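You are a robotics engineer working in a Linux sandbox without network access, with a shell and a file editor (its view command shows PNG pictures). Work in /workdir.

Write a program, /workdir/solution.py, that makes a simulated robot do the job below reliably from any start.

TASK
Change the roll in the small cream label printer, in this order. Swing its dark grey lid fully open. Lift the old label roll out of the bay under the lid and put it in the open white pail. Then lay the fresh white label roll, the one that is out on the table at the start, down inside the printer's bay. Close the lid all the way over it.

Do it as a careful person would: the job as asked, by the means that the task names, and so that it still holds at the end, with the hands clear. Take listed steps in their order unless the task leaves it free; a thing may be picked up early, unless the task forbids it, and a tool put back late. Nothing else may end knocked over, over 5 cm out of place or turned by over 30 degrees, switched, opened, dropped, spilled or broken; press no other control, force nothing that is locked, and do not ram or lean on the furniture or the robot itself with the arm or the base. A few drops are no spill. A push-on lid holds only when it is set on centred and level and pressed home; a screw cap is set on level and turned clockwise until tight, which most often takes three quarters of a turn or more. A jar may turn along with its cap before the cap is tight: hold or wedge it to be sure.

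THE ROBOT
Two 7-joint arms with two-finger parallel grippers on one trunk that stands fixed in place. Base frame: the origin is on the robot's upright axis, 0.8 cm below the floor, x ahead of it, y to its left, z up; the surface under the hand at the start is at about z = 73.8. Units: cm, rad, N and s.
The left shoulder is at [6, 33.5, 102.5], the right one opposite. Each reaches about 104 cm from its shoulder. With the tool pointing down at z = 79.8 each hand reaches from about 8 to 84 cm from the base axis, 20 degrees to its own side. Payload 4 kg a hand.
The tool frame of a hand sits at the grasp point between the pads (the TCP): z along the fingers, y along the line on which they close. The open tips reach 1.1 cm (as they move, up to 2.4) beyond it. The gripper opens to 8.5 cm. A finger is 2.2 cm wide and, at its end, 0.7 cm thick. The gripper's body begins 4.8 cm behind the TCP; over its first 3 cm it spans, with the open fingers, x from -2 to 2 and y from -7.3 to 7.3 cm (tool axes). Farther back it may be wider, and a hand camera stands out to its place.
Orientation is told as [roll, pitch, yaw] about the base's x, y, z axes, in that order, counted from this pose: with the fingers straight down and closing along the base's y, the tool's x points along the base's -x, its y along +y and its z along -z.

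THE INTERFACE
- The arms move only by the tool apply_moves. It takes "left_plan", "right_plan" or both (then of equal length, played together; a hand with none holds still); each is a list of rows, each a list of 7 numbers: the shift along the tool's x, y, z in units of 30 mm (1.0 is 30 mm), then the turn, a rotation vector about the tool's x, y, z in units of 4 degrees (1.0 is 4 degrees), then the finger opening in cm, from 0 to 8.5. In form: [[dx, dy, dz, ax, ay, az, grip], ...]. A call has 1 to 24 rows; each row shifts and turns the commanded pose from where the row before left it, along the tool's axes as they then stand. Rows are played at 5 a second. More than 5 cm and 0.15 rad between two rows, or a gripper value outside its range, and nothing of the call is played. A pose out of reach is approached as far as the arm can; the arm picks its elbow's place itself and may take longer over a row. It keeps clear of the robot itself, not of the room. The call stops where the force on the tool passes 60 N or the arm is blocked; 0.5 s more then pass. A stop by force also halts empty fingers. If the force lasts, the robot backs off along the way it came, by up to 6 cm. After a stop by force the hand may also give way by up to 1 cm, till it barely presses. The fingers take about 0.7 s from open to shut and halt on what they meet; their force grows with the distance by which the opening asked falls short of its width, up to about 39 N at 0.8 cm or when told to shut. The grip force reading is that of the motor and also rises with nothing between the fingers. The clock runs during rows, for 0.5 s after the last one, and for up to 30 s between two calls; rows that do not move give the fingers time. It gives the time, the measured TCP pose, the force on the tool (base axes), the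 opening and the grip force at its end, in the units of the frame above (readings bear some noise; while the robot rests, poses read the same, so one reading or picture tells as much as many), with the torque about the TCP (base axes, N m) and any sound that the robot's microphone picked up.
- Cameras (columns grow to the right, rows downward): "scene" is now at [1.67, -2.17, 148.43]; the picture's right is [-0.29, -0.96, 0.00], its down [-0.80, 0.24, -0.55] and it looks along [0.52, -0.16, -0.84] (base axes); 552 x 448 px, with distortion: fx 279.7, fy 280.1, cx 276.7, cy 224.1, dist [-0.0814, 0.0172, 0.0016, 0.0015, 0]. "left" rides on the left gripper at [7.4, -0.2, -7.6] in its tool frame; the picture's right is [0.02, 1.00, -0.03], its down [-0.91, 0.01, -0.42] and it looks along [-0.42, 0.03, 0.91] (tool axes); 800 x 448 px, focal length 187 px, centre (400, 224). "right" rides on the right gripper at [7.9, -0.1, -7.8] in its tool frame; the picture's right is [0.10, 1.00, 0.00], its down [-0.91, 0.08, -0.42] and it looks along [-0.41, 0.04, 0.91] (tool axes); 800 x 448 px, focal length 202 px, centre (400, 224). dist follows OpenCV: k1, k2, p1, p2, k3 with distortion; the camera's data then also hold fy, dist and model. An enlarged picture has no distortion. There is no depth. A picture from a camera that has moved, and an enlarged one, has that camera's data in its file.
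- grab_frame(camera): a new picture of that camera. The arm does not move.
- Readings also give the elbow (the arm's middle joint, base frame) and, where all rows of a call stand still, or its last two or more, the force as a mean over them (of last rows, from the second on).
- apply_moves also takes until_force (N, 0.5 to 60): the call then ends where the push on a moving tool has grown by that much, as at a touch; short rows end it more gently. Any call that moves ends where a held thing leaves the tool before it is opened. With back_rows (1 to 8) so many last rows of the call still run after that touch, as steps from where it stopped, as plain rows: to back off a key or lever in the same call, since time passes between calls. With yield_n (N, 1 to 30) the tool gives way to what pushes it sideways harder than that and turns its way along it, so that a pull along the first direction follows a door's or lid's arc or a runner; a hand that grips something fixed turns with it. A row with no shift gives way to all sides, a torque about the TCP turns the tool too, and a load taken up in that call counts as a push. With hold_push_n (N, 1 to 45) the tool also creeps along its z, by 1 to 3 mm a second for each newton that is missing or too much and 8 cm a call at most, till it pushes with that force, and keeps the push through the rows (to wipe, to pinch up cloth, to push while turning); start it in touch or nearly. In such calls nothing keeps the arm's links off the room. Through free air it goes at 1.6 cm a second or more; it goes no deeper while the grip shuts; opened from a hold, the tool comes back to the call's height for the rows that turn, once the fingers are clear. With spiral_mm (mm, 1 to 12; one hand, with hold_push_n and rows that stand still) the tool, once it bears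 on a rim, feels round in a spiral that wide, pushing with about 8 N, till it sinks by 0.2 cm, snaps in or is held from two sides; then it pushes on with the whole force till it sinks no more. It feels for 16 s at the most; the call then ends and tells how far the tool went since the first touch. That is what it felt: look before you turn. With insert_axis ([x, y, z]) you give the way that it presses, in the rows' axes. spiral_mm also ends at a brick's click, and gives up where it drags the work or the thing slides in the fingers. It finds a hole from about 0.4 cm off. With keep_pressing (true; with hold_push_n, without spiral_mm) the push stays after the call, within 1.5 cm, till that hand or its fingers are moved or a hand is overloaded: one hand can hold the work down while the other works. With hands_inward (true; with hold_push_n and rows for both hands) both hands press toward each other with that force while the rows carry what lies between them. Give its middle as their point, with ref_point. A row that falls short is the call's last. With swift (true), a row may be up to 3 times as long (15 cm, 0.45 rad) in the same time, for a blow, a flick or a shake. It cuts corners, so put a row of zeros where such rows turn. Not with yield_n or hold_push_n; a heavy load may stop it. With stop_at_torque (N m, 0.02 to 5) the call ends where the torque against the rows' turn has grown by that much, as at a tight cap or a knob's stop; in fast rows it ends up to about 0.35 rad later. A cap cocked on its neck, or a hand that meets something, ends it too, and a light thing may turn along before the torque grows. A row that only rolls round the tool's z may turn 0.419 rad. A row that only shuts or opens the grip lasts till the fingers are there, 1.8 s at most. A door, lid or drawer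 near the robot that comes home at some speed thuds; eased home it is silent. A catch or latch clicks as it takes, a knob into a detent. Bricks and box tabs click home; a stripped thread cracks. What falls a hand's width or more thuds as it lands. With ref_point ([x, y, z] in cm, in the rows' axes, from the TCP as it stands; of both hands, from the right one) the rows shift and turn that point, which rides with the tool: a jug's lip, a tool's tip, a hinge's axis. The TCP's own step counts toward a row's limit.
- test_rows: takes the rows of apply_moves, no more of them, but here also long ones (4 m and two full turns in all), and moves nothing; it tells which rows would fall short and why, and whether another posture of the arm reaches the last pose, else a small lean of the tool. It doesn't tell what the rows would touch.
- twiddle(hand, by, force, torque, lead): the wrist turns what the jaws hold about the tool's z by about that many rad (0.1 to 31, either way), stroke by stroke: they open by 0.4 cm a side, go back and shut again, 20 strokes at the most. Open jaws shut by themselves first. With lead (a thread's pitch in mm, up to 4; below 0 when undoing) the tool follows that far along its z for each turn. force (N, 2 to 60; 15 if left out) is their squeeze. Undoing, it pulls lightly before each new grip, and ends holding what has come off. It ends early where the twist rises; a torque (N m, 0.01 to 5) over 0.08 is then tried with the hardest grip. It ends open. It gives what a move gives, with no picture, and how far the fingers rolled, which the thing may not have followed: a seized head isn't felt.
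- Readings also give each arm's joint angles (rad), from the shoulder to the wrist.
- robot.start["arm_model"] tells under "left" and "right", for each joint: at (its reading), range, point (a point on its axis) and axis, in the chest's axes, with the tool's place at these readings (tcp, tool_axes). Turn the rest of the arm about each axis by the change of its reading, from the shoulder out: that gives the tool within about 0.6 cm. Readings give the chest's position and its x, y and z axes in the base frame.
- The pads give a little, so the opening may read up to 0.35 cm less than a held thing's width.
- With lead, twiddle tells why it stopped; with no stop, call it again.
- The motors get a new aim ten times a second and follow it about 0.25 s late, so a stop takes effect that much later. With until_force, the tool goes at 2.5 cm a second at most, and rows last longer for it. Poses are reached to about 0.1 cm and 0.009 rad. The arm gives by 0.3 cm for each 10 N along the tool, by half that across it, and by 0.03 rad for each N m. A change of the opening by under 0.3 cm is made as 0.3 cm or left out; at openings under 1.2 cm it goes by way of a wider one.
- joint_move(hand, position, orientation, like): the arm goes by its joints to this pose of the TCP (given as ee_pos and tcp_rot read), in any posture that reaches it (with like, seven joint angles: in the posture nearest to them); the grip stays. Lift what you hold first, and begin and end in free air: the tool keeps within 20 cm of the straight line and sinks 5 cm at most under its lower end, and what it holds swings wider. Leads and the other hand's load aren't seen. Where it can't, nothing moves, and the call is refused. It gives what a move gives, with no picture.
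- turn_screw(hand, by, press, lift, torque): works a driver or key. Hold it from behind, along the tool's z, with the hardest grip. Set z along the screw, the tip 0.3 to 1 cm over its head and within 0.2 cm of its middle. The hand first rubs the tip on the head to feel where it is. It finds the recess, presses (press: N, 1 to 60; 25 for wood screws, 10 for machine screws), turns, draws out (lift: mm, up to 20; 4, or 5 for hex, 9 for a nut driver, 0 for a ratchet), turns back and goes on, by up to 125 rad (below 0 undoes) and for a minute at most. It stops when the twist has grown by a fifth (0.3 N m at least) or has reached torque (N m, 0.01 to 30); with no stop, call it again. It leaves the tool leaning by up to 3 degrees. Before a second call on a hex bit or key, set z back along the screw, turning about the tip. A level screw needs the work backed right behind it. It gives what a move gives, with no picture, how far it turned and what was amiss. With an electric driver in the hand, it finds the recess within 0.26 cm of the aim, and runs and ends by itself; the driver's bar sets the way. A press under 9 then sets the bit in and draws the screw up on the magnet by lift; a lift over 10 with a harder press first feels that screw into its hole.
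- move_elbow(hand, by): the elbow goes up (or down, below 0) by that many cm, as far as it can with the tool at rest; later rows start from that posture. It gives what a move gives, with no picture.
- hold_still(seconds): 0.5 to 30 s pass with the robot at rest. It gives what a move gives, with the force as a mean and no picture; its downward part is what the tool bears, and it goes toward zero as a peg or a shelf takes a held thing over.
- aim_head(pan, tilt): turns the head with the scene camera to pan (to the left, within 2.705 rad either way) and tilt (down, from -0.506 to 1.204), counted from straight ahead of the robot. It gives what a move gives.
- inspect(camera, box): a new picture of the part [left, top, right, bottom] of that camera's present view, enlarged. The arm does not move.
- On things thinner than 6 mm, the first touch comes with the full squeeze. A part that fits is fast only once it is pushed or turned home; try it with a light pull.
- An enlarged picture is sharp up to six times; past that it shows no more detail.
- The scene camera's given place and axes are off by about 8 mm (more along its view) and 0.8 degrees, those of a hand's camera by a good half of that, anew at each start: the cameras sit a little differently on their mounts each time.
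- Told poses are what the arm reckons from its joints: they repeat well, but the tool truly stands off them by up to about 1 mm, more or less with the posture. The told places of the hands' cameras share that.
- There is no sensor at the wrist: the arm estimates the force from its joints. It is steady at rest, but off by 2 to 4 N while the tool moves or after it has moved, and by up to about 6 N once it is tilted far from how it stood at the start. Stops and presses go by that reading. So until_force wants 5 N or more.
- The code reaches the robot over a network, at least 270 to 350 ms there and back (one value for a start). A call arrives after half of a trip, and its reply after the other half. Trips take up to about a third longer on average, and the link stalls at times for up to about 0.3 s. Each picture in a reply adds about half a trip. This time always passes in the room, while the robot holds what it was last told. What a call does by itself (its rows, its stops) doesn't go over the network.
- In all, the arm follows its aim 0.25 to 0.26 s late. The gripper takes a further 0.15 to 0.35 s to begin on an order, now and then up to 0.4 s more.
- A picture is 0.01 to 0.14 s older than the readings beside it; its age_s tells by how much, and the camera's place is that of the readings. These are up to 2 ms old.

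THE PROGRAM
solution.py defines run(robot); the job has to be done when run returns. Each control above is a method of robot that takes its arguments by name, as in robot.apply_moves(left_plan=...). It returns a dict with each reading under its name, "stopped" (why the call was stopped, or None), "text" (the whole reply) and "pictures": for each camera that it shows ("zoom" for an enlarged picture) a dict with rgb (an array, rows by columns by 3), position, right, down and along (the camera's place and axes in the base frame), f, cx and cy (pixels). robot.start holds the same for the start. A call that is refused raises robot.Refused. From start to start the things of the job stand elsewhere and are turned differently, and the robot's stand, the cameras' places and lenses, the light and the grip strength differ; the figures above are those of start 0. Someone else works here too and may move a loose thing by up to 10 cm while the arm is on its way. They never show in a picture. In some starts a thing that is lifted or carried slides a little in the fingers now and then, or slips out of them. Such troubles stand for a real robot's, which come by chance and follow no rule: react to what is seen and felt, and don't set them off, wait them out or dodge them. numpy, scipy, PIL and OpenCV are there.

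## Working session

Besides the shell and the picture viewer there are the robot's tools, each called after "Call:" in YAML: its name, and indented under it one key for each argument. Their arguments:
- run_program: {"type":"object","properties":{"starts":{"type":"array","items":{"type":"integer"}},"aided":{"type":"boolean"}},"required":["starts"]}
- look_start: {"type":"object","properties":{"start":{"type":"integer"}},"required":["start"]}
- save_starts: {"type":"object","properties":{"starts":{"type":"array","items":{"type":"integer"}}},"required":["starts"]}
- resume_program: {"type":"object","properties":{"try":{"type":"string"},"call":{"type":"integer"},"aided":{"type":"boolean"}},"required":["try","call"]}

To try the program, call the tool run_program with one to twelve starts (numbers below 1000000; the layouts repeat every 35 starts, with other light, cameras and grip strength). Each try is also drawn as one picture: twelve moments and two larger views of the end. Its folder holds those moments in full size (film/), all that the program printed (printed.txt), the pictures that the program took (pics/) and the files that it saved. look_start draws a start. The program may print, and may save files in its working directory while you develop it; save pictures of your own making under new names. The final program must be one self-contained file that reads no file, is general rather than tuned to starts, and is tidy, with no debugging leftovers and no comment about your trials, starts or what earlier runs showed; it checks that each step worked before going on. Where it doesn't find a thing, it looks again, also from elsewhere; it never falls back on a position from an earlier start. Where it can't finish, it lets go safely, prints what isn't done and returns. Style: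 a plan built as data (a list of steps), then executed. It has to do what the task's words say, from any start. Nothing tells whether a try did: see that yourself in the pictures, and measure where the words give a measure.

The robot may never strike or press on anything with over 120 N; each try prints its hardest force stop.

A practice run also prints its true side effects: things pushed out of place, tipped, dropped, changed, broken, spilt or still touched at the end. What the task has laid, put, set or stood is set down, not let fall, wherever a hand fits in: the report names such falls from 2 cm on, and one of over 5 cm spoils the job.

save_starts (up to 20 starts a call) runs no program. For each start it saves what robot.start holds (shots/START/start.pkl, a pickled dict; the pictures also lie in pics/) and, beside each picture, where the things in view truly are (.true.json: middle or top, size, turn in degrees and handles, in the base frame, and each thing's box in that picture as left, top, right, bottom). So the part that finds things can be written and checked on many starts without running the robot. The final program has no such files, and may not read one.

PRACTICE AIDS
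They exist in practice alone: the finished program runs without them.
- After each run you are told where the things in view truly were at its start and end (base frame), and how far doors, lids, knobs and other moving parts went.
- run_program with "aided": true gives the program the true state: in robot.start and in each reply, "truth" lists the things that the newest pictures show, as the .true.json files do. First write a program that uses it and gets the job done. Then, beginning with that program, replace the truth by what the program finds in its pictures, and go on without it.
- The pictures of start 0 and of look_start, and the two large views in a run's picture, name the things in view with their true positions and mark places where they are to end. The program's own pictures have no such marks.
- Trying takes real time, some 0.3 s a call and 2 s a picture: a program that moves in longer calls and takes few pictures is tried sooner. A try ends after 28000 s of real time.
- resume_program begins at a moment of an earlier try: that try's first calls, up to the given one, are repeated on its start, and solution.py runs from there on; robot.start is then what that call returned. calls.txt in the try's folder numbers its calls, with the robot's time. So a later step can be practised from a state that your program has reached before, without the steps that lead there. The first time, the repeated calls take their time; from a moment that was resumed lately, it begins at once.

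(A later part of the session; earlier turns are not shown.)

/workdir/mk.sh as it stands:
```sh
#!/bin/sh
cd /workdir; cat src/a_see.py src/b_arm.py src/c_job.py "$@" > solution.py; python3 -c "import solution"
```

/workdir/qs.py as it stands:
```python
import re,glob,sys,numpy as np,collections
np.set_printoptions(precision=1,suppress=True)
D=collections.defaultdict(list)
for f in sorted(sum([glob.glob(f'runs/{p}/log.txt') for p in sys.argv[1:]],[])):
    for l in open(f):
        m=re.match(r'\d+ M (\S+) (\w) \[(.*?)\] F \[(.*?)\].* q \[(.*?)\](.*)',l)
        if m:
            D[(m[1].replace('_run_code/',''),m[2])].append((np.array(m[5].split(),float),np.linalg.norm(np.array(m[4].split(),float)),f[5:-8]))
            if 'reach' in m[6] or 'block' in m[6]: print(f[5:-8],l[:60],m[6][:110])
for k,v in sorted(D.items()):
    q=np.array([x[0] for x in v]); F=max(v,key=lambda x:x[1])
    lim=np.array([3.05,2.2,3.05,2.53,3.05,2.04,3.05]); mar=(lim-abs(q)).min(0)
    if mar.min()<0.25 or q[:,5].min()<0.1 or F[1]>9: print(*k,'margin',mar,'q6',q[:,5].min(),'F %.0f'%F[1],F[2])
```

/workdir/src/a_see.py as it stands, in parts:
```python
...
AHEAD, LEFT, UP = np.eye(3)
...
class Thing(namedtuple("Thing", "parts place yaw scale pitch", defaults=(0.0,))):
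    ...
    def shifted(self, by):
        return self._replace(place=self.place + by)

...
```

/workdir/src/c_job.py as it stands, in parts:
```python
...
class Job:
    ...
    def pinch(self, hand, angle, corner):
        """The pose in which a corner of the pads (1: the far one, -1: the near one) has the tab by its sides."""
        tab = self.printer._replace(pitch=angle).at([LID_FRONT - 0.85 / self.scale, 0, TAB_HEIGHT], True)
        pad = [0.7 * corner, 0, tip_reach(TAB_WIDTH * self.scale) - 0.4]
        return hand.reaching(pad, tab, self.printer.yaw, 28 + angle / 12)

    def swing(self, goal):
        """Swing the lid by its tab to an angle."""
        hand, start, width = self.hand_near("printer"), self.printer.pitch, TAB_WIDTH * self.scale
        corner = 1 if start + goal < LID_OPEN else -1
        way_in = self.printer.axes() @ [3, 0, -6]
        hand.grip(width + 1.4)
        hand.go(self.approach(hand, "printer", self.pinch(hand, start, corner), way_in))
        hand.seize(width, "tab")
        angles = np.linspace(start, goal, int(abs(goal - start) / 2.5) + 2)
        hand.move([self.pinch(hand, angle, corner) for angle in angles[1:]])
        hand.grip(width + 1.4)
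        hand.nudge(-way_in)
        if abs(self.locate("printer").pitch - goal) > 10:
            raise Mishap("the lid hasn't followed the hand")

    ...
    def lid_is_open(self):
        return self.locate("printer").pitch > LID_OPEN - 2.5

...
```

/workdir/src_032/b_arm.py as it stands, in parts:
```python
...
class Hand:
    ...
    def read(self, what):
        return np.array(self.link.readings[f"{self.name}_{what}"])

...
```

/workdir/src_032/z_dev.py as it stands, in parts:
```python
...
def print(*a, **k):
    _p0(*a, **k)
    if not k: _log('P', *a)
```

View /workdir/runs/035_start420014/film.png

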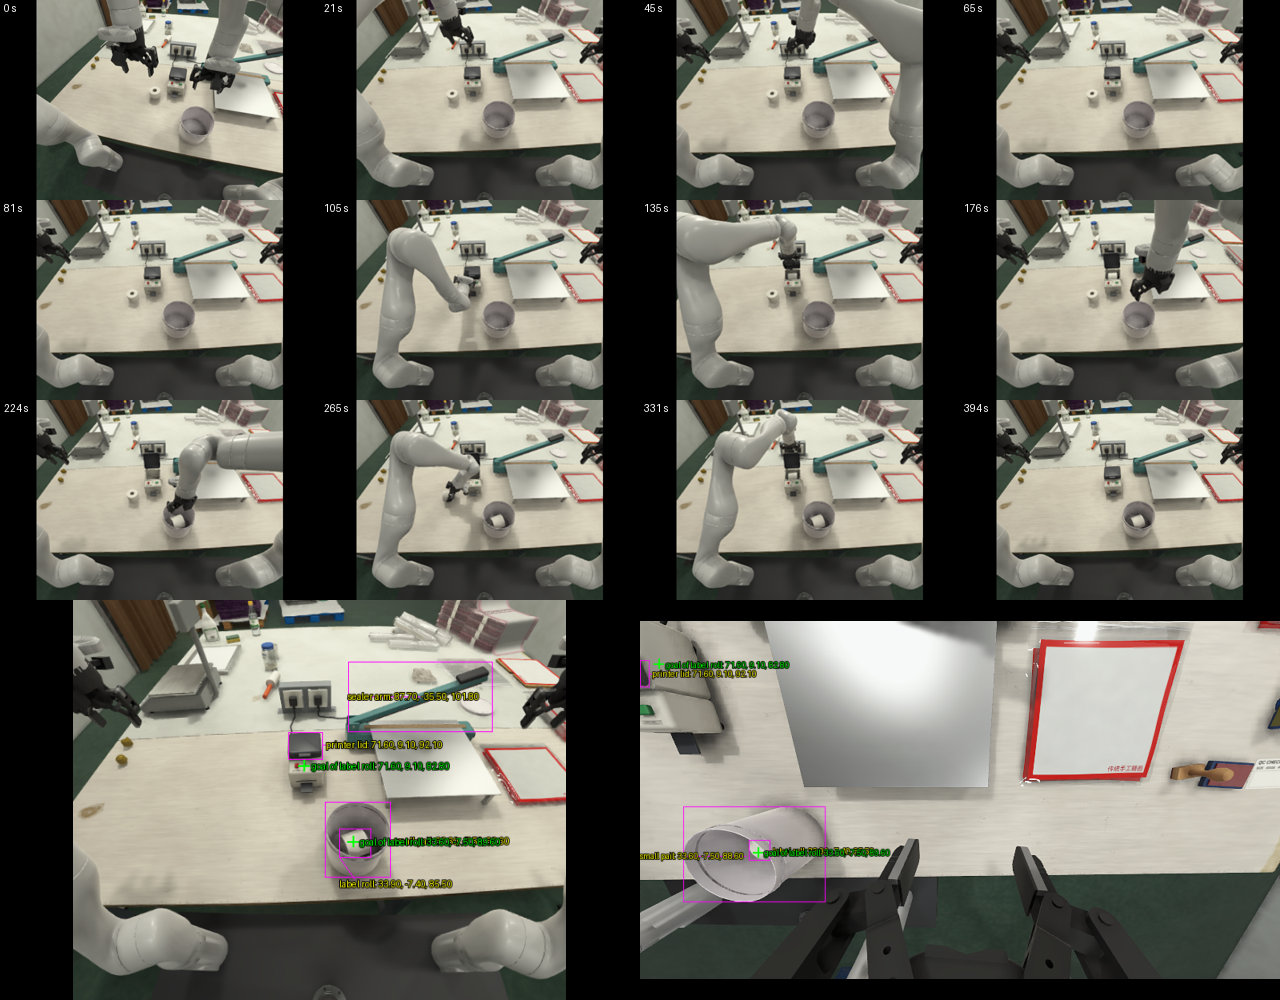

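Call:
run_program:
  starts: [840008,840013,840016,840021,840023,840026,840027,840028,840029,840031,840032,840033]

```text
start 840008: the program ran to its end; ended at 388 s after 188 calls; force stops 0; side effects: none; picture: runs/036_start840008/film.png
truly, at the start (base frame, cm): printer lid middle [76.1, -0.2, 91.9], turned to 14.5 degrees (shut 0.0, open 105.0); label roll middle [74.8, 0.0, 85.0], turned -6.0 degrees; small pail middle [35.1, -38.4, 87.0], turned 73.0 degrees; label roll middle [54.8, 15.8, 83.1], turned -128.0 degrees; print key middle [65.9, -2.0, 88.6], slid to -0.0 (shut 0.0, open 0.3); printer switch middle [66.6, 3.8, 88.6], turned to -12.0 degrees (shut -12.0, open 12.0); label printer middle [70.0, 0.5, 84.1], turned -96.0 degrees
truly, at the end (base frame, cm): printer lid middle [75.7, -0.2, 90.4], turned to -0.0 degrees (shut 0.0, open 105.0); label roll middle [36.0, -38.5, 84.0], turned 175.0 degrees; small pail middle [35.1, -38.4, 87.0], turned 73.0 degrees; label roll middle [75.9, -0.2, 85.1], turned 173.0 degrees; printer roll bay top [75.7, -0.2, 81.3], turned -97.0 degrees; sealer arm middle [84.5, -45.8, 99.9], turned to -22.0 degrees (shut -22.0, open 0.0)
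truly, parts that move: printer lid turns from 0 (shut) to 105 (open) degrees: 14.5 at the start, -0 to 105 on the way, -0 at the end; print key slides from 0 (shut) to 3 (open) mm: -0 at the start, -0 to -0 on the way, -0 at the end; printer switch turns from -12 (shut) to 12 (open) degrees: -12 at the start, -12 to -12 on the way, -12 at the end; sealer arm turns from -22 (shut) to 0 (open) degrees: -22 at the start, -22 to -22 on the way, -22 at the end
The roll is changed.

start 840013: the program ran to its end; ended at 405 s after 197 calls; force stops 0; side effects: none; picture: runs/036_start840013/film.png
truly, at the start (base frame, cm): printer lid middle [75.7, 0.1, 92.4], turned to 16.4 degrees (shut 0.0, open 105.0); label roll middle [74.4, 0.2, 85.3], turned -2.0 degrees; small pail middle [34.2, -29.6, 87.2], turned -146.0 degrees; label roll middle [42.1, 18.7, 83.4], turned -164.0 degrees; printer switch middle [65.8, 3.4, 88.9], turned to -12.0 degrees (shut -12.0, open 12.0); print key middle [65.5, -2.5, 88.9], slid to -0.0 (shut 0.0, open 0.3)
truly, at the end (base frame, cm): printer lid middle [75.1, 0.2, 90.8], turned to -0.0 degrees (shut 0.0, open 105.0); label roll middle [35.0, -29.4, 84.3], turned -176.0 degrees; small pail middle [34.2, -29.6, 87.2], turned -146.0 degrees; printer roll bay top [75.1, 0.2, 81.6], turned -91.0 degrees; sealer arm middle [87.7, -45.1, 100.3], turned to -22.0 degrees (shut -22.0, open 0.0)
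truly, parts that move: printer lid turns from 0 (shut) to 105 (open) degrees: 16.4 at the start, -0 to 105 on the way, -0 at the end; printer switch turns from -12 (shut) to 12 (open) degrees: -12 at the start, -12 to -12 on the way, -12 at the end; print key slides from 0 (shut) to 3 (open) mm: -0 at the start, -0 to -0 on the way, -0 at the end; sealer arm turns from -22 (shut) to 0 (open) degrees: -22 at the start, -22 to -22 on the way, -22 at the end
The roll is changed.

start 840016: the program ran to its end; ended at 395 s after 199 calls; force stops 0; side effects: none; picture: runs/036_start840016/film.png
truly, at the start (base frame, cm): printer lid middle [69.9, 12.6, 82.6], turned to -0.0 degrees (shut 0.0, open 105.0); small pail middle [35.0, -36.6, 79.4], turned 104.0 degrees; label roll middle [36.0, 13.6, 75.9], turned -166.0 degrees; printer switch middle [61.1, 14.3, 80.9], turned to -12.0 degrees (shut -12.0, open 12.0); print key middle [61.7, 9.0, 81.0], slid to -0.0 (shut 0.0, open 0.3)
truly, at the end (base frame, cm): printer lid middle [70.2, 12.8, 82.6], turned to -0.0 degrees (shut 0.0, open 105.0); label roll middle [35.3, -36.7, 76.7], turned 177.0 degrees; small pail middle [35.0, -36.6, 79.4], turned 104.0 degrees; printer roll bay top [70.2, 12.8, 74.2], turned -84.0 degrees
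truly, parts that move: printer lid turns from 0 (shut) to 105 (open) degrees: -0 at the start, -0 to 105 on the way, -0 at the end; printer switch turns from -12 (shut) to 12 (open) degrees: -12 at the start, -12 to -12 on the way, -12 at the end; print key slides from 0 (shut) to 3 (open) mm: -0 at the start, -0 to -0 on the way, -0 at the end; sealer arm turns from -22 (shut) to 0 (open) degrees: -22 at the start, -22 to -22 on the way, -22 at the end
The roll is changed.

start 840021: the program ran to its end; ended at 407 s after 197 calls; force stops 0; side effects: none; picture: runs/036_start840021/film.png
truly, at the start (base frame, cm): printer lid middle [77.0, 0.3, 92.7], turned to 16.7 degrees (shut 0.0, open 105.0); label roll middle [75.6, 0.4, 85.5], turned -5.0 degrees; small pail middle [31.5, -50.8, 87.4], turned 94.0 degrees; label roll middle [55.3, 27.5, 83.5], turned -64.0 degrees; print key middle [66.5, -1.7, 89.1], slid to -0.0 (shut 0.0, open 0.3)
truly, at the end (base frame, cm): printer lid middle [76.4, 0.3, 91.0], turned to -0.0 degrees (shut 0.0, open 105.0); label roll middle [32.1, -50.9, 84.4], turned 163.0 degrees; small pail middle [31.5, -50.8, 87.4], turned 94.0 degrees; label roll middle [76.6, 0.2, 85.5], turned -3.0 degrees; sealer arm middle [86.4, -46.0, 100.6], turned to -22.0 degrees (shut -22.0, open 0.0)
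truly, parts that move: printer lid turns from 0 (shut) to 105 (open) degrees: 16.7 at the start, -0 to 105 on the way, -0 at the end; print key slides from 0 (shut) to 3 (open) mm: -0 at the start, -0 to -0 on the way, -0 at the end; sealer arm turns from -22 (shut) to 0 (open) degrees: -22 at the start, -22 to -22 on the way, -22 at the end; printer switch turns from -12 (shut) to 12 (open) degrees: -12 at the start, -12 to -12 on the way, -12 at the end
The roll is changed.

start 840023: the program ran to its end; ended at 374 s after 190 calls; force stops 0; side effects: none; picture: runs/036_start840023/film.png
truly, at the start (base frame, cm): printer lid middle [79.1, 4.8, 82.1], turned to 12.8 degrees (shut 0.0, open 105.0); label roll middle [78.1, 4.9, 76.0], turned 0.0 degrees; small pail middle [45.3, -20.9, 77.8], turned -130.0 degrees; label roll middle [54.6, 37.2, 74.3], turned 172.0 degrees; printer switch middle [70.3, 7.5, 79.3], turned to -12.0 degrees (shut -12.0, open 12.0); print key middle [70.2, 2.3, 79.3], slid to -0.0 (shut 0.0, open 0.3)
truly, at the end (base frame, cm): printer lid middle [79.0, 4.8, 80.9], turned to -0.0 degrees (shut 0.0, open 105.0); label roll middle [45.1, -20.8, 75.1], turned -171.0 degrees; small pail middle [45.3, -20.9, 77.8], turned -130.0 degrees; printer roll bay top [79.0, 4.8, 72.7], turned -90.0 degrees
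truly, parts that move: printer lid turns from 0 (shut) to 105 (open) degrees: 12.8 at the start, -0 to 105 on the way, -0 at the end; printer switch turns from -12 (shut) to 12 (open) degrees: -12 at the start, -12 to -12 on the way, -12 at the end; print key slides from 0 (shut) to 3 (open) mm: -0 at the start, -0 to -0 on the way, -0 at the end; sealer arm turns from -22 (shut) to 0 (open) degrees: -22 at the start, -22 to -22 on the way, -22 at the end
The roll is changed.

start 840026: the program ran to its end; ended at 373 s after 190 calls; force stops 0; side effects: none; picture: runs/036_start840026/film.png
truly, at the start (base frame, cm): printer lid middle [75.4, 5.3, 82.0], turned to 9.2 degrees (shut 0.0, open 105.0); label roll middle [74.5, 5.3, 76.2], turned 0.0 degrees; small pail middle [42.3, -8.2, 78.0], turned -104.0 degrees; label roll middle [41.5, 33.4, 74.5], turned 42.0 degrees; print key middle [66.7, 2.7, 79.5], slid to -0.0 (shut 0.0, open 0.3); printer switch middle [66.7, 8.0, 79.5], turned to -12.0 degrees (shut -12.0, open 12.0)
truly, at the end (base frame, cm): printer lid middle [75.4, 5.4, 81.1], turned to -0.0 degrees (shut 0.0, open 105.0); label roll middle [42.6, -8.1, 75.3], turned -162.0 degrees; small pail middle [42.3, -8.2, 78.0], turned -104.0 degrees; printer roll bay top [75.4, 5.4, 72.9], turned -90.0 degrees
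truly, parts that move: printer lid turns from 0 (shut) to 105 (open) degrees: 9.2 at the start, -0 to 105 on the way, -0 at the end; print key slides from 0 (shut) to 3 (open) mm: -0 at the start, -0 to -0 on the way, -0 at the end; printer switch turns from -12 (shut) to 12 (open) degrees: -12 at the start, -12 to -12 on the way, -12 at the end; sealer arm turns from -22 (shut) to 0 (open) degrees: -22 at the start, -22 to -22 on the way, -22 at the end
The roll is changed.

start 840027: the program ran to its end; ended at 387 s after 192 calls; force stops 0; side effects: none; picture: runs/036_start840027/film.png
truly, at the start (base frame, cm): printer lid middle [72.0, 14.8, 83.4], turned to 20.2 degrees (shut 0.0, open 105.0); label roll middle [70.5, 14.8, 76.5], turned 3.0 degrees; small pail middle [32.8, -19.7, 78.3], turned 120.0 degrees; label roll middle [28.7, 24.6, 74.8], turned 140.0 degrees; print key middle [62.7, 11.6, 79.8], slid to -0.0 (shut 0.0, open 0.3); printer switch middle [62.4, 17.0, 79.8], turned to -12.0 degrees (shut -12.0, open 12.0)
truly, at the end (base frame, cm): printer lid middle [71.4, 15.0, 81.5], turned to -0.0 degrees (shut 0.0, open 105.0); label roll middle [32.6, -19.8, 75.6], turned -167.0 degrees; small pail middle [32.8, -19.6, 78.3], turned 120.0 degrees; printer roll bay top [71.4, 15.0, 73.1], turned -87.0 degrees
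truly, parts that move: printer lid turns from 0 (shut) to 105 (open) degrees: 20.2 at the start, -0 to 105 on the way, -0 at the end; print key slides from 0 (shut) to 3 (open) mm: -0 at the start, -0 to -0 on the way, -0 at the end; printer switch turns from -12 (shut) to 12 (open) degrees: -12 at the start, -12 to -12 on the way, -12 at the end; sealer arm turns from -22 (shut) to 0 (open) degrees: -22 at the start, -22 to -22 on the way, -22 at the end
The roll is changed.

start 840028: the program ran to its end; ended at 367 s after 186 calls; force stops 0; side effects: none; picture: runs/036_start840028/film.png
truly, at the start (base frame, cm): printer lid middle [76.9, 4.1, 83.7], turned to 15.6 degrees (shut 0.0, open 105.0); label roll middle [75.7, 4.2, 77.3], turned -5.0 degrees; small pail middle [34.5, -27.2, 79.1], turned -139.0 degrees; label roll middle [50.7, 30.7, 75.6], turned -70.0 degrees
truly, at the end (base frame, cm): printer lid middle [76.7, 4.2, 82.3], turned to -0.0 degrees (shut 0.0, open 105.0); label roll middle [34.5, -27.2, 76.4], turned -174.0 degrees; small pail middle [34.5, -27.2, 79.1], turned -139.0 degrees; printer roll bay top [76.7, 4.1, 73.9], turned -95.0 degrees
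truly, parts that move: printer lid turns from 0 (shut) to 105 (open) degrees: 15.6 at the start, -0 to 105 on the way, -0 at the end; printer switch turns from -12 (shut) to 12 (open) degrees: -12 at the start, -12 to -12 on the way, -12 at the end; print key slides from 0 (shut) to 3 (open) mm: -0 at the start, -0 to -0 on the way, -0 at the end; sealer arm turns from -22 (shut) to 0 (open) degrees: -22 at the start, -22 to -22 on the way, -22 at the end
The roll is changed.

start 840029: the program ran to its end; ended at 387 s after 195 calls; force stops 0; side effects: none; picture: runs/036_start840029/film.png
truly, at the start (base frame, cm): printer lid middle [76.5, 0.5, 83.2], turned to 13.9 degrees (shut 0.0, open 105.0); label roll middle [75.4, 0.6, 76.9], turned -5.0 degrees; small pail middle [38.1, -19.4, 78.7], turned 65.0 degrees; label roll middle [48.0, 32.6, 75.1], turned 76.0 degrees; printer switch middle [67.7, 3.9, 80.2], turned to -12.0 degrees (shut -12.0, open 12.0); print key middle [67.2, -1.4, 80.2], slid to -0.0 (shut 0.0, open 0.3)
truly, at the end (base frame, cm): printer lid middle [76.2, 0.7, 81.9], turned to -0.0 degrees (shut 0.0, open 105.0); label roll middle [38.9, -19.1, 76.0], turned -168.0 degrees; small pail middle [38.1, -19.3, 78.7], turned 65.0 degrees; printer roll bay top [76.2, 0.7, 73.5], turned -94.0 degrees; sealer arm middle [85.4, -41.2, 90.6], turned to -22.0 degrees (shut -22.0, open 0.0)
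truly, parts that move: printer lid turns from 0 (shut) to 105 (open) degrees: 13.9 at the start, -0 to 104.9 on the way, -0 at the end; printer switch turns from -12 (shut) to 12 (open) degrees: -12 at the start, -12 to -12 on the way, -12 at the end; print key slides from 0 (shut) to 3 (open) mm: -0 at the start, -0 to -0 on the way, -0 at the end; sealer arm turns from -22 (shut) to 0 (open) degrees: -22 at the start, -22 to -22 on the way, -22 at the end
The roll is changed.

start 840031: the program ran to its end; ended at 383 s after 190 calls; force stops 0; side effects: none; picture: runs/036_start840031/film.png
truly, at the start (base frame, cm): printer lid middle [79.3, 4.6, 81.4], turned to 11.9 degrees (shut 0.0, open 105.0); label roll middle [78.3, 4.7, 75.4], turned -4.0 degrees; small pail middle [43.0, -33.3, 77.2], turned 63.0 degrees; label roll middle [51.0, 19.8, 73.7], turned -148.0 degrees
truly, at the end (base frame, cm): printer lid middle [79.2, 4.8, 80.3], turned to -0.0 degrees (shut 0.0, open 105.0); label roll middle [43.1, -33.2, 74.5], turned -180.0 degrees; small pail middle [43.0, -33.3, 77.2], turned 63.0 degrees; printer roll bay top [79.2, 4.8, 72.1], turned -93.0 degrees
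truly, parts that move: printer lid turns from 0 (shut) to 105 (open) degrees: 11.9 at the start, -0 to 105 on the way, -0 at the end; print key slides from 0 (shut) to 3 (open) mm: -0 at the start, -0 to -0 on the way, -0 at the end; printer switch turns from -12 (shut) to 12 (open) degrees: -12 at the start, -12 to -12 on the way, -12 at the end; sealer arm turns from -22 (shut) to 0 (open) degrees: -22 at the start, -22 to -22 on the way, -22 at the end
The roll is changed.

start 840032: the program ran to its end; ended at 400 s after 194 calls; force stops 0; side effects: none; picture: runs/036_start840032/film.png
truly, at the start (base frame, cm): printer lid middle [76.6, 13.5, 90.6], turned to -0.0 degrees (shut 0.0, open 105.0); small pail middle [42.8, -21.8, 87.1], turned -118.0 degrees; label roll middle [33.0, 18.0, 83.2], turned 54.0 degrees; print key middle [67.6, 9.6, 88.8], slid to -0.0 (shut 0.0, open 0.3)
truly, at the end (base frame, cm): printer lid middle [77.4, 13.6, 90.6], turned to -0.0 degrees (shut 0.0, open 105.0); label roll middle [43.0, -21.8, 84.2], turned -171.0 degrees; small pail middle [42.9, -21.8, 87.1], turned -118.0 degrees; printer roll bay top [77.4, 13.6, 81.4], turned -85.0 degrees
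truly, parts that move: printer lid turns from 0 (shut) to 105 (open) degrees: -0 at the start, -0 to 102.9 on the way, -0 at the end; print key slides from 0 (shut) to 3 (open) mm: -0 at the start, -0 to -0 on the way, -0 at the end; printer switch turns from -12 (shut) to 12 (open) degrees: -12 at the start, -12 to -12 on the way, -12 at the end; sealer arm turns from -22 (shut) to 0 (open) degrees: -22 at the start, -22 to -22 on the way, -22 at the end
The roll is changed.

start 840033: the program ran to its end; ended at 370 s after 184 calls; force stops 0; side effects: none; picture: runs/036_start840033/film.png
truly, at the start (base frame, cm): printer lid middle [71.4, 7.0, 81.2], turned to 12.4 degrees (shut 0.0, open 105.0); label roll middle [70.4, 6.9, 75.2], turned 3.0 degrees; small pail middle [39.3, -36.0, 76.9], turned 168.0 degrees; label roll middle [37.5, 21.1, 73.4], turned -106.0 degrees; print key middle [62.7, 3.9, 78.4], slid to -0.0 (shut 0.0, open 0.3); printer switch middle [62.4, 9.1, 78.4], turned to -12.0 degrees (shut -12.0, open 12.0)
truly, at the end (base frame, cm): printer lid middle [71.2, 7.2, 80.1], turned to -0.0 degrees (shut 0.0, open 105.0); label roll middle [40.0, -36.0, 74.3], turned 178.0 degrees; small pail middle [39.3, -36.0, 76.9], turned 168.0 degrees; printer roll bay top [71.2, 7.2, 71.8], turned -86.0 degrees
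truly, parts that move: printer lid turns from 0 (shut) to 105 (open) degrees: 12.4 at the start, -0 to 105 on the way, -0 at the end; print key slides from 0 (shut) to 3 (open) mm: -0 at the start, -0 to -0 on the way, -0 at the end; printer switch turns from -12 (shut) to 12 (open) degrees: -12 at the start, -12 to -12 on the way, -12 at the end; sealer arm turns from -22 (shut) to 0 (open) degrees: -22 at the start, -22 to -22 on the way, -22 at the end
The roll is changed.
```

```bash
cd /workdir && cp solution.py tmp/final_036.py && cp -r src src_036 && sed -n 48,84p runs/036_start840032/calls.txt | cut -c1-140; ls runs/036_start840032/pics | grep png | sed -n 28,50p | tr '\n' ' '; ls -d runs/*start32 runs/*start67 runs/*start102 2>/dev/null
```

```text
48 116.5 s apply_moves
49 116.8 s grab_frame
50 117.9 s inspect
51 120.2 s apply_moves
52 122.1 s apply_moves
53 122.4 s grab_frame
54 123.6 s apply_moves
55 127.2 s apply_moves
56 128.8 s apply_moves
57 133.9 s apply_moves
58 135.3 s apply_moves
59 137.2 s apply_moves
60 139.2 s apply_moves
61 139.5 s grab_frame
62 140.5 s inspect
63 142.2 s apply_moves
64 144.3 s apply_moves
65 144.6 s grab_frame
66 145.8 s apply_moves
67 149.4 s apply_moves
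68 151.1 s apply_moves
69 156.1 s apply_moves
70 157.9 s apply_moves
71 159.8 s apply_moves
72 162.4 s apply_moves
73 162.7 s grab_frame
74 165.4 s apply_moves
75 165.7 s grab_frame
76 170.3 s apply_moves
77 171.8 s joint_move
78 174.9 s apply_moves
79 175.2 s grab_frame
80 175.7 s inspect
81 179.7 s apply_moves
82 180.0 s grab_frame
83 180.8 s inspect
84 182.5 s apply_moves
070_left.png 080_left.png 081_zoom.png 085_left.png 094_left.png 097_left.png 102_right.png 103_zoom.png 105_right.png 106_zoom.png 110_right.png 120_right.png 122_right.png 132_right.png 133_zoom.png 135_right.png 136_zoom.png 141_left.png 142_zoom.png 146_left.png 157_left.png 158_zoom.png 160_left.png runs/011_start32
runs/018_start32
```

```bash
cd /workdir && python3 - <<'EOF'
import cv2,numpy as np
d='runs/036_start840032/pics/'
ims=[cv2.resize(cv2.imread(d+n)[20:300,230:570],None,fx=1.5,fy=1.5,interpolation=cv2.INTER_CUBIC) for n in ('094_left.png','097_left.png','105_right.png')]
cv2.imwrite('tmp/m.png',np.hstack(ims))
EOF
./mk.sh src/z_dev.py
```

```text
(no output)
```

View /workdir/tmp/m.png

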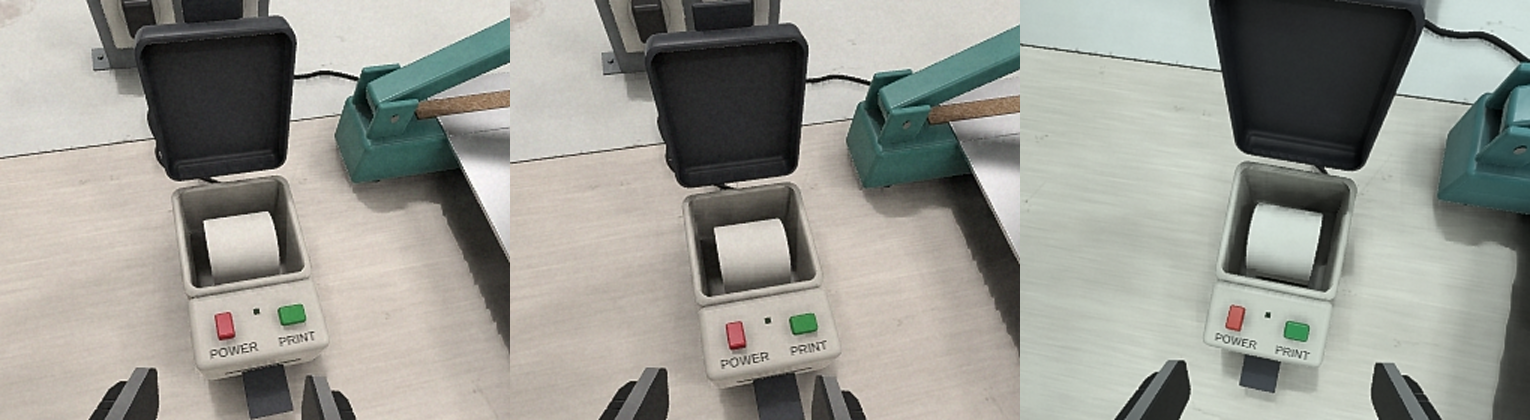

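Call:
run_program:
  starts: [840032]
  aided: true

```text
start 840032: the program ran to its end; ended at 394 s after 194 calls; force stops 0; side effects: none; picture: runs/037_start840032/film.png
truly, at the start (base frame, cm): printer lid middle [76.6, 13.5, 90.6], turned to -0.0 degrees (shut 0.0, open 105.0); small pail middle [42.8, -21.8, 87.1], turned -118.0 degrees; label roll middle [33.0, 18.0, 83.2], turned 54.0 degrees; print key middle [67.6, 9.6, 88.8], slid to -0.0 (shut 0.0, open 0.3)
truly, at the end (base frame, cm): printer lid middle [77.2, 13.7, 90.6], turned to -0.0 degrees (shut 0.0, open 105.0); label roll middle [42.6, -21.8, 84.2], turned -171.0 degrees; small pail middle [42.8, -21.9, 87.1], turned -117.0 degrees; printer roll bay top [77.2, 13.7, 81.4], turned -84.0 degrees
truly, parts that move: printer lid turns from 0 (shut) to 105 (open) degrees: -0 at the start, -0 to 105 on the way, -0 at the end; print key slides from 0 (shut) to 3 (open) mm: -0 at the start, -0 to -0 on the way, -0 at the end; printer switch turns from -12 (shut) to 12 (open) degrees: -12 at the start, -12 to -12 on the way, -12 at the end; sealer arm turns from -22 (shut) to 0 (open) degrees: -22 at the start, -22 to -22 on the way, -22 at the end
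The roll is changed.
```

```bash
cd /workdir && d=$(ls -d runs/*start840032 | tail -1); grep -E 'printer sup|swing|unlatch' $d/log.txt | grep -v measure_printer | head -40 | sed -E 's/ q \[[^]]*\]//' | cut -c1-150; python3 - <<'EOF'
import glob,re,numpy as np
# hand pose and force at the end of the last opening swing, and the printer's shift over it
R=[]
for f in sorted(sum([glob.glob(f'runs/{p}*/log.txt') for p in ('020','021','026','032','033','037')],[])):
    L=open(f).read().split('\n')
    I=[i for i,l in enumerate(L) if ' M raise_lid/swing ' in l]
    if not I: continue
    i=I[-1]; F=np.array(re.search(r'F \[(.*?)\]',L[i])[1].split(),float)
    g=lambda l:(np.array(re.search(r'\[(.*?)\]',l)[1].split(),float),float(re.search(r' p (\S+)',l)[1]))
    b=g([l for l in L[:i] if 'look/sight' in l][-1]); a=g([l for l in L[i:] if 'look/sight' in l][0])
    R.append((F[0],F[2],a[0][0]-b[0][0],b[1],a[1]))
R=np.array(R); print(len(R)); print(np.percentile(R,[0,10,50,90,100],axis=0).round(1)); print(R[-1])
EOF
```

```text
82 V 18 find/look/sight left printer sup 0.88 [82.8 14.1 88.6] yaw 6.2 s 1.057 p 0.2 err [ 0.07 -0.06 -0.14] lid -0.0
85 M _run_code/unlatch_lid/grip l [ 60.   15.3 104.1] F [-1  1 -1] w 8.51 0
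89 M unlatch_lid/approach/travel l [68.6 12.7 98.2] F [ 0  2 -1] w 8.51 0
89 V 19 unlatch_lid/approach/confirmed left printer sup 0.88 [82.9 14.3 88.6] yaw 6.2 s 1.057 p 0.2 err [ 0.17  0.12 -0.14] lid -0.0
89 V 20 unlatch_lid/approach/confirmed left printer sup 0.88 [82.9 14.3 88.6] yaw 6.2 s 1.057 p 0.2 err [ 0.17  0.12 -0.14] lid -0.0
91 M unlatch_lid/approach/go l [68.8 13.1 98.3] F [ 0  2 -2] w 8.51 0
93 M unlatch_lid/go l [70.  13.  93.8] F [ 1  1 -2] w 8.51 0
95 M _run_code/unlatch_lid l [71.7 13.2 93.7] F [ 1  3 -2] w 8.51 0
101 M _run_code/unlatch_lid l [69.2 17.2 91.2] F [-1  2  2] w 8.51 0
102 M _run_code/unlatch_lid l [69.2 17.2 91.2] F [-1  2  1] w 8.51 0
108 M _run_code/unlatch_lid l [69.3 13.  96. ] F [ 0  2 -2] w 8.51 0
109 M _run_code/unlatch_lid l [68.7 12.8 98.2] F [ 1  2 -2] w 8.51 0
113 V 21 find/look/sight left printer sup 0.87 [82.8 14.2 88.6] yaw 6.2 s 1.057 p 2.8 err [ 0.08 -0.03 -0.14] lid 2.5
117 M raise_lid/swing/grip l [ 60.1  15.4 104.2] F [-1  2 -2] w 5.63 0
118 M swing/approach/travel l [65.9 12.3 98.6] F [ 0  1 -2] w 5.63 0
118 V 22 swing/approach/confirmed left printer sup 0.91 [82.8 14.2 88.6] yaw 6.2 s 1.057 p 2.8 err [ 0.05 -0.01 -0.14] lid 2.5
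118 V 23 swing/approach/confirmed left printer sup 0.91 [82.8 14.2 88.6] yaw 6.2 s 1.057 p 2.8 err [ 0.05 -0.01 -0.14] lid 2.5
120 M swing/approach/go l [65.8 12.4 98.7] F [-1  1 -2] w 5.63 0
124 M raise_lid/swing/go l [68.7 12.7 92.6] F [ 0  0 -1] w 5.63 0
125 M swing/seize/grip l [68.7 12.7 92.6] F [-1  0 -1] w 4.19 51
130 M raise_lid/swing l [ 75.7  13.5 101.4] F [-3  1 -2] w 4.19 51
132 M raise_lid/swing/grip l [ 75.7  13.4 101.3] F [ 0  0 -2] w 5.6 0
134 M raise_lid/swing/nudge l [ 72.7  13.1 107.3] F [-1  1 -1] w 5.6 0
136 V 24 find/look/sight left printer sup 0.95 [83.  14.3 88.6] yaw 6.2 s 1.057 p 54.6 err [-0.02 -0.12 -0.14] lid 54.8
139 M raise_lid/swing/grip l [ 60.   15.4 104.2] F [ 0  2 -2] w 5.6 0
141 M swing/approach/travel l [ 74.1  13.3 108. ] F [-1  0 -1] w 5.6 0
141 V 25 swing/approach/confirmed left printer sup 0.91 [82.9 14.3 88.6] yaw 6.2 s 1.057 p 54.6 err [-0.05 -0.06 -0.14] lid 54.8
141 V 26 swing/approach/confirmed left printer sup 0.91 [82.9 14.3 88.6] yaw 6.2 s 1.057 p 54.6 err [-0.05 -0.06 -0.14] lid 54.8
142 M swing/approach/go l [ 73.9  13.4 108.2] F [-1  0 -2] w 5.63 0
146 M raise_lid/swing/go l [ 77.   13.7 102. ] F [ 0  0 -2] w 5.6 0
148 M swing/seize/grip l [ 77.   13.7 102. ] F [-1  0 -1] w 4.19 51
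153 M raise_lid/swing l [ 87.7  14.8 102. ] F [-4 -2  0] w 4.19 51
155 M raise_lid/swing/grip l [ 87.9  14.8 102. ] F [ 1  2 -1] w 5.63 0
157 M raise_lid/swing/nudge l [ 84.9  14.6 107.8] F [-1  1 -3] w 5.63 0
159 V 27 find/look/sight left printer sup 0.80 [83.5 14.4 88.6] yaw 5.9 s 1.057 p 104.8 err [ 0.06 -0.01 -0.14] lid 105.0
162 V 28 find/look/sight left printer sup 0.80 [83.5 14.4 88.6] yaw 5.8 s 1.057 p 104.8 err [ 0.07 -0.02 -0.14] lid 105.0
273 V 47 find/look/sight left printer sup 0.80 [83.5 14.4 88.6] yaw 5.8 s 1.057 p 104.9 err [ 0.08 -0.01 -0.14] lid 105.0
300 V 51 lay_in_bay/approach/confirmed left printer sup 0.98 [83.3 14.4 88.6] yaw 5.8 s 1.057 p 104.9 err [-0.06  0.   -0.14] lid 105.0
300 V 52 lay_in_bay/approach/confirmed left printer sup 0.98 [83.3 14.4 88.6] yaw 5.8 s 1.057 p 104.9 err [-0.06  0.   -0.14] lid 105.0
317 V 59 find/look/sight left printer sup 0.80 [83.5 14.4 88.6] yaw 5.8 s 1.057 p 105.0 err [ 0.06 -0.   -0.14] lid 105.0
56
[[-1.000e+01 -7.000e+00  1.000e-01  5.350e+01  1.040e+02]
 [-8.000e+00 -1.000e+00  1.000e-01  5.420e+01  1.048e+02]
 [-5.000e+00  2.000e+00  2.000e-01  5.460e+01  1.054e+02]
 [-3.000e+00  4.500e+00  5.000e-01  5.540e+01  1.060e+02]
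 [ 0.000e+00  8.000e+00  6.000e-01  5.630e+01  1.069e+02]]
[ -4.    0.    0.5  54.6 104.8]
```

```bash
cd /workdir && cat > slide.py <<'EOF'
import glob,re,sys,numpy as np
np.set_printoptions(suppress=True,precision=2)
R=[]
for f in sorted(sum([glob.glob(f'runs/{p}*/log.txt') for p in sys.argv[1:]],[])):
    L=open(f).read().split('\n')
    I=[i for i,l in enumerate(L) if ' M raise_lid/swing ' in l]
    if not I: continue
    i=I[-1]; Fo=lambda l:np.array(re.search(r'F \[(.*?)\]',l)[1].split(),float); F=Fo(L[i])-Fo(L[i+1])
    g=lambda l:(np.array(re.search(r'\[(.*?)\]',l)[1].split(),float),float(re.search(r' p (\S+)',l)[1]))
    b=g([l for l in L[:i] if 'look/sight' in l][-1]); a=g([l for l in L[i:] if 'look/sight' in l][0])
    R.append((F[0],F[2],a[0][0]-b[0][0],a[1],f[5:-8]))
A=np.array([r[:4] for r in R])
for lo,hi in ((-99,-1.5),(-1.5,.5),(.5,2.5),(2.5,99)):
    m=(A[:,1]>lo)&(A[:,1]<=hi)
    if m.any(): print('Fz',lo,hi,'n',m.sum(),'mean Fx,Fz,shift,angle',A[m].mean(0),'max shift',A[m,2].max().round(2))
for r in sorted(R,key=lambda r:-r[2])[:10]: print(np.array(r[:4]),r[4])
EOF
python3 slide.py 020 021 026 032 033 037
```

```text
Fz -99 -1.5 n 5 mean Fx,Fz,shift,angle [ -4.    -3.8    0.44 105.52] max shift 0.6
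Fz -1.5 0.5 n 10 mean Fx,Fz,shift,angle [ -5.2   -0.4    0.26 105.77] max shift 0.5
Fz 0.5 2.5 n 19 mean Fx,Fz,shift,angle [ -5.32   1.47   0.29 105.13] max shift 0.5
Fz 2.5 99 n 22 mean Fx,Fz,shift,angle [ -4.64   4.     0.2  105.33] max shift 0.4
[ -5.   -6.    0.6 105.7] 033_start291
[ -5.    1.    0.5 104.9] 020_start79
[ -8.    1.    0.5 105.1] 021_start42
[ -5.    0.    0.5 105.7] 026_start45509
[ -6.    2.    0.5 105.5] 026_start777021
[ -5.    1.    0.5 104.8] 037_start840032
[ -4.   -3.    0.4 105.4] 020_start57
[ -3.   -2.    0.4 105.5] 021_start45
[ -5.    4.    0.4 105.3] 026_start106
[ -9.    1.    0.4 105.2] 032_start235
```

```bash
cd /workdir && python3 - <<'EOF'
def sub(p,old,new):
    s=open(p).read(); assert s.count(old)==1,(s.count(old),old); open(p,'w').write(s.replace(old,new))
c='src/c_job.py'
sub(c,'''        """Swing the lid by its tab to an angle."""''','''        """Swing the lid by its tab to an angle, bearing down a little so that the printer doesn't slide."""''')
sub(c,'''[self.pinch(hand, angle, corner) for angle in angles[1:]]''','''[self.pinch(hand, angle, corner).shifted(-0.15 * UP) for angle in angles[1:]]''')
sub(c,'LID_OPEN - 2.5','LID_OPEN - 1.5')
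EOF
./mk.sh src/z_dev.py
```

```text
(no output)
```

Call:
run_program:
  starts: [840032,291,79,42,45509,777021]
  aided: true

```text
start 840032: the program ran to its end; ended at 398 s after 194 calls; force stops 0; side effects: none; picture: runs/038_start840032/film.png
truly, at the start (base frame, cm): printer lid middle [76.6, 13.5, 90.6], turned to -0.0 degrees (shut 0.0, open 105.0); small pail middle [42.8, -21.8, 87.1], turned -118.0 degrees; label roll middle [33.0, 18.0, 83.2], turned 54.0 degrees; print key middle [67.6, 9.6, 88.8], slid to -0.0 (shut 0.0, open 0.3)
truly, at the end (base frame, cm): printer lid middle [77.0, 13.6, 90.6], turned to -0.0 degrees (shut 0.0, open 105.0); label roll middle [42.9, -21.7, 84.2], turned -172.0 degrees; small pail middle [42.9, -21.8, 87.1], turned -117.0 degrees; printer roll bay top [77.0, 13.6, 81.4], turned -84.0 degrees
truly, parts that move: printer lid turns from 0 (shut) to 105 (open) degrees: -0 at the start, -0 to 105 on the way, -0 at the end; print key slides from 0 (shut) to 3 (open) mm: -0 at the start, -0 to -0 on the way, -0 at the end; printer switch turns from -12 (shut) to 12 (open) degrees: -12 at the start, -12 to -12 on the way, -12 at the end; sealer arm turns from -22 (shut) to 0 (open) degrees: -22 at the start, -22 to -22 on the way, -22 at the end
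The roll is changed.

start 291: the program ran to its end; ended at 421 s after 198 calls; force stops 0; side effects: none; picture: runs/038_start291/film.png
truly, at the start (base frame, cm): printer lid middle [77.9, 11.9, 92.1], turned to -0.0 degrees (shut 0.0, open 105.0); small pail middle [33.5, -34.8, 88.5], turned -65.0 degrees; label roll middle [43.5, 37.9, 84.6], turned -176.0 degrees; printer switch middle [68.5, 14.9, 90.2], turned to -12.0 degrees (shut -12.0, open 12.0); print key middle [68.4, 8.9, 90.2], slid to -0.0 (shut 0.0, open 0.3); label printer middle [72.3, 11.9, 85.6], turned -90.0 degrees
truly, at the end (base frame, cm): printer lid middle [78.5, 12.1, 92.1], turned to -0.0 degrees (shut 0.0, open 105.0); label roll middle [33.3, -34.8, 85.5], turned 179.0 degrees; small pail middle [33.5, -34.8, 88.5], turned -65.0 degrees; printer roll bay top [78.5, 12.1, 82.7], turned -89.0 degrees
truly, parts that move: printer lid turns from 0 (shut) to 105 (open) degrees: -0 at the start, -0 to 105 on the way, -0 at the end; printer switch turns from -12 (shut) to 12 (open) degrees: -12 at the start, -12 to -12 on the way, -12 at the end; print key slides from 0 (shut) to 3 (open) mm: -0 at the start, -0 to -0 on the way, -0 at the end; sealer arm turns from -22 (shut) to 0 (open) degrees: -22 at the start, -22 to -22 on the way, -22 at the end
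The roll is changed.

start 79: the program ran to its end; ended at 390 s after 191 calls; force stops 0; side effects: none; picture: runs/038_start79/film.png
truly, at the start (base frame, cm): printer lid middle [76.8, 5.5, 93.1], turned to 13.3 degrees (shut 0.0, open 105.0); label roll middle [75.6, 5.6, 86.2], turned -4.0 degrees; small pail middle [28.2, -43.2, 88.1], turned -175.0 degrees; label roll middle [35.6, 29.3, 84.2], turned -154.0 degrees; printer switch middle [67.0, 9.2, 89.8], turned to -12.0 degrees (shut -12.0, open 12.0); print key middle [66.5, 3.3, 89.8], slid to -0.0 (shut 0.0, open 0.3); label printer middle [70.5, 6.0, 85.2], turned -94.0 degrees
truly, at the end (base frame, cm): printer lid middle [76.4, 5.6, 91.7], turned to -0.0 degrees (shut 0.0, open 105.0); label roll middle [28.3, -43.1, 85.2], turned 168.0 degrees; small pail middle [28.2, -43.2, 88.1], turned -175.0 degrees; printer roll bay top [76.4, 5.6, 82.4], turned -93.0 degrees; sealer arm middle [87.0, -41.0, 101.4], turned to -22.0 degrees (shut -22.0, open 0.0)
truly, parts that move: printer lid turns from 0 (shut) to 105 (open) degrees: 13.3 at the start, -0 to 105 on the way, -0 at the end; printer switch turns from -12 (shut) to 12 (open) degrees: -12 at the start, -12 to -12 on the way, -12 at the end; print key slides from 0 (shut) to 3 (open) mm: -0 at the start, -0 to -0 on the way, -0 at the end; sealer arm turns from -22 (shut) to 0 (open) degrees: -22 at the start, -22 to -22 on the way, -22 at the end
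The roll is changed.

start 42: the program ran to its end; ended at 402 s after 201 calls; force stops 0; side effects: none; picture: runs/038_start42/film.png
truly, at the start (base frame, cm): printer lid middle [74.8, 16.8, 80.6], turned to -0.0 degrees (shut 0.0, open 105.0); small pail middle [44.2, -18.0, 77.5], turned 39.0 degrees; label roll middle [60.4, 37.1, 74.0], turned 147.0 degrees; printer switch middle [66.3, 18.5, 79.0], turned to -12.0 degrees (shut -12.0, open 12.0)
truly, at the end (base frame, cm): printer lid middle [75.0, 17.0, 80.6], turned to -0.0 degrees (shut 0.0, open 105.0); label roll middle [44.7, -17.7, 74.9], turned -169.0 degrees; small pail middle [44.2, -18.0, 77.5], turned 39.0 degrees; printer roll bay top [75.0, 17.0, 72.4], turned -83.0 degrees
truly, parts that move: printer lid turns from 0 (shut) to 105 (open) degrees: -0 at the start, -0 to 105 on the way, -0 at the end; printer switch turns from -12 (shut) to 12 (open) degrees: -12 at the start, -12 to -12 on the way, -12 at the end; print key slides from 0 (shut) to 3 (open) mm: -0 at the start, -0 to -0 on the way, -0 at the end; sealer arm turns from -22 (shut) to 0 (open) degrees: -22 at the start, -22 to -22 on the way, -22 at the end
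The roll is changed.

start 45509: the program ran to its end; ended at 382 s after 187 calls; force stops 0; side effects: none; picture: runs/038_start45509/film.png
truly, at the start (base frame, cm): printer lid middle [76.8, 5.5, 93.1], turned to 13.3 degrees (shut 0.0, open 105.0); label roll middle [75.6, 5.6, 86.2], turned -4.0 degrees; small pail middle [28.2, -43.2, 88.1], turned -175.0 degrees; label roll middle [35.6, 29.3, 84.2], turned -154.0 degrees; printer switch middle [67.0, 9.2, 89.8], turned to -12.0 degrees (shut -12.0, open 12.0); print key middle [66.5, 3.3, 89.8], slid to -0.0 (shut 0.0, open 0.3); label printer middle [70.5, 6.0, 85.2], turned -94.0 degrees
truly, at the end (base frame, cm): printer lid middle [76.5, 5.6, 91.7], turned to -0.0 degrees (shut 0.0, open 105.0); label roll middle [28.2, -43.2, 85.2], turned 169.0 degrees; small pail middle [28.2, -43.2, 88.1], turned -175.0 degrees; printer roll bay top [76.5, 5.6, 82.4], turned -95.0 degrees; sealer arm middle [87.0, -41.0, 101.4], turned to -22.0 degrees (shut -22.0, open 0.0)
truly, parts that move: printer lid turns from 0 (shut) to 105 (open) degrees: 13.3 at the start, -0 to 105 on the way, -0 at the end; printer switch turns from -12 (shut) to 12 (open) degrees: -12 at the start, -12 to -12 on the way, -12 at the end; print key slides from 0 (shut) to 3 (open) mm: -0 at the start, -0 to -0 on the way, -0 at the end; sealer arm turns from -22 (shut) to 0 (open) degrees: -22 at the start, -22 to -22 on the way, -22 at the end
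The roll is changed.

start 777021: the program ran to its end; ended at 396 s after 187 calls; force stops 0; side effects: none; picture: runs/038_start777021/film.png
truly, at the start (base frame, cm): printer lid middle [77.0, 0.3, 92.7], turned to 16.7 degrees (shut 0.0, open 105.0); label roll middle [75.6, 0.4, 85.5], turned -5.0 degrees; small pail middle [31.5, -50.8, 87.4], turned 94.0 degrees; label roll middle [55.3, 27.5, 83.5], turned -64.0 degrees; print key middle [66.5, -1.7, 89.1], slid to -0.0 (shut 0.0, open 0.3); printer switch middle [67.1, 4.2, 89.1], turned to -12.0 degrees (shut -12.0, open 12.0); label printer middle [70.6, 0.9, 84.5], turned -95.0 degrees
truly, at the end (base frame, cm): printer lid middle [76.6, 0.3, 91.0], turned to -0.0 degrees (shut 0.0, open 105.0); label roll middle [32.0, -51.0, 84.4], turned 163.0 degrees; small pail middle [31.5, -50.8, 87.4], turned 94.0 degrees; label roll middle [76.7, 0.4, 85.5], turned -5.0 degrees; sealer arm middle [86.4, -46.0, 100.6], turned to -22.0 degrees (shut -22.0, open 0.0)
truly, parts that move: printer lid turns from 0 (shut) to 105 (open) degrees: 16.7 at the start, -0 to 105 on the way, -0 at the end; print key slides from 0 (shut) to 3 (open) mm: -0 at the start, -0 to -0 on the way, -0 at the end; printer switch turns from -12 (shut) to 12 (open) degrees: -12 at the start, -12 to -12 on the way, -12 at the end; sealer arm turns from -22 (shut) to 0 (open) degrees: -22 at the start, -22 to -22 on the way, -22 at the end
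The roll is changed.
```

```bash
cd /workdir && python3 slide.py 038; python3 qs.py '038*' | grep swing
```

```text
Fz 0.5 2.5 n 2 mean Fx,Fz,shift,angle [ -7.     1.     0.45 105.85] max shift 0.5
Fz 2.5 99 n 4 mean Fx,Fz,shift,angle [ -4.75   3.75   0.32 105.35] max shift 0.4
[ -7.    1.    0.5 105.5] 038_start777021
[ -7.    1.    0.4 106.2] 038_start291
[ -4.    3.    0.4 106.2] 038_start45509
[ -5.    4.    0.3 105.5] 038_start42
[ -6.    4.    0.3 104.8] 038_start79
[ -4.    4.    0.3 104.9] 038_start840032
lower_lid/swing/grip l margin [1.8 1.4 2.1 0.4 2.5 0.6 2.5] q6 -0.1 F 4 038_start42
raise_lid/swing l margin [2.6 1.3 2.8 1.1 2.5 1.1 2.3] q6 0.5 F 9 038_start42
raise_lid/swing/grip l margin [2.3 1.3 2.5 0.4 2.3 1.1 2.1] q6 -0.0 F 4 038_start42
```

```bash
cd /workdir && ./mk.sh && diff tmp/final_036.py solution.py; md5sum solution.py
```

```text
840c840
<         """Swing the lid by its tab to an angle."""
---
>         """Swing the lid by its tab to an angle, bearing down a little so that the printer doesn't slide."""
848c848
<         hand.move([self.pinch(hand, angle, corner) for angle in angles[1:]])
---
>         hand.move([self.pinch(hand, angle, corner).shifted(-0.15 * UP) for angle in angles[1:]])
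887c887
<         return self.locate("printer").pitch > LID_OPEN - 2.5
---
>         return self.locate("printer").pitch > LID_OPEN - 1.5
f4ca0cfe2fe39506d9cb136c1cf9b210  solution.py
```

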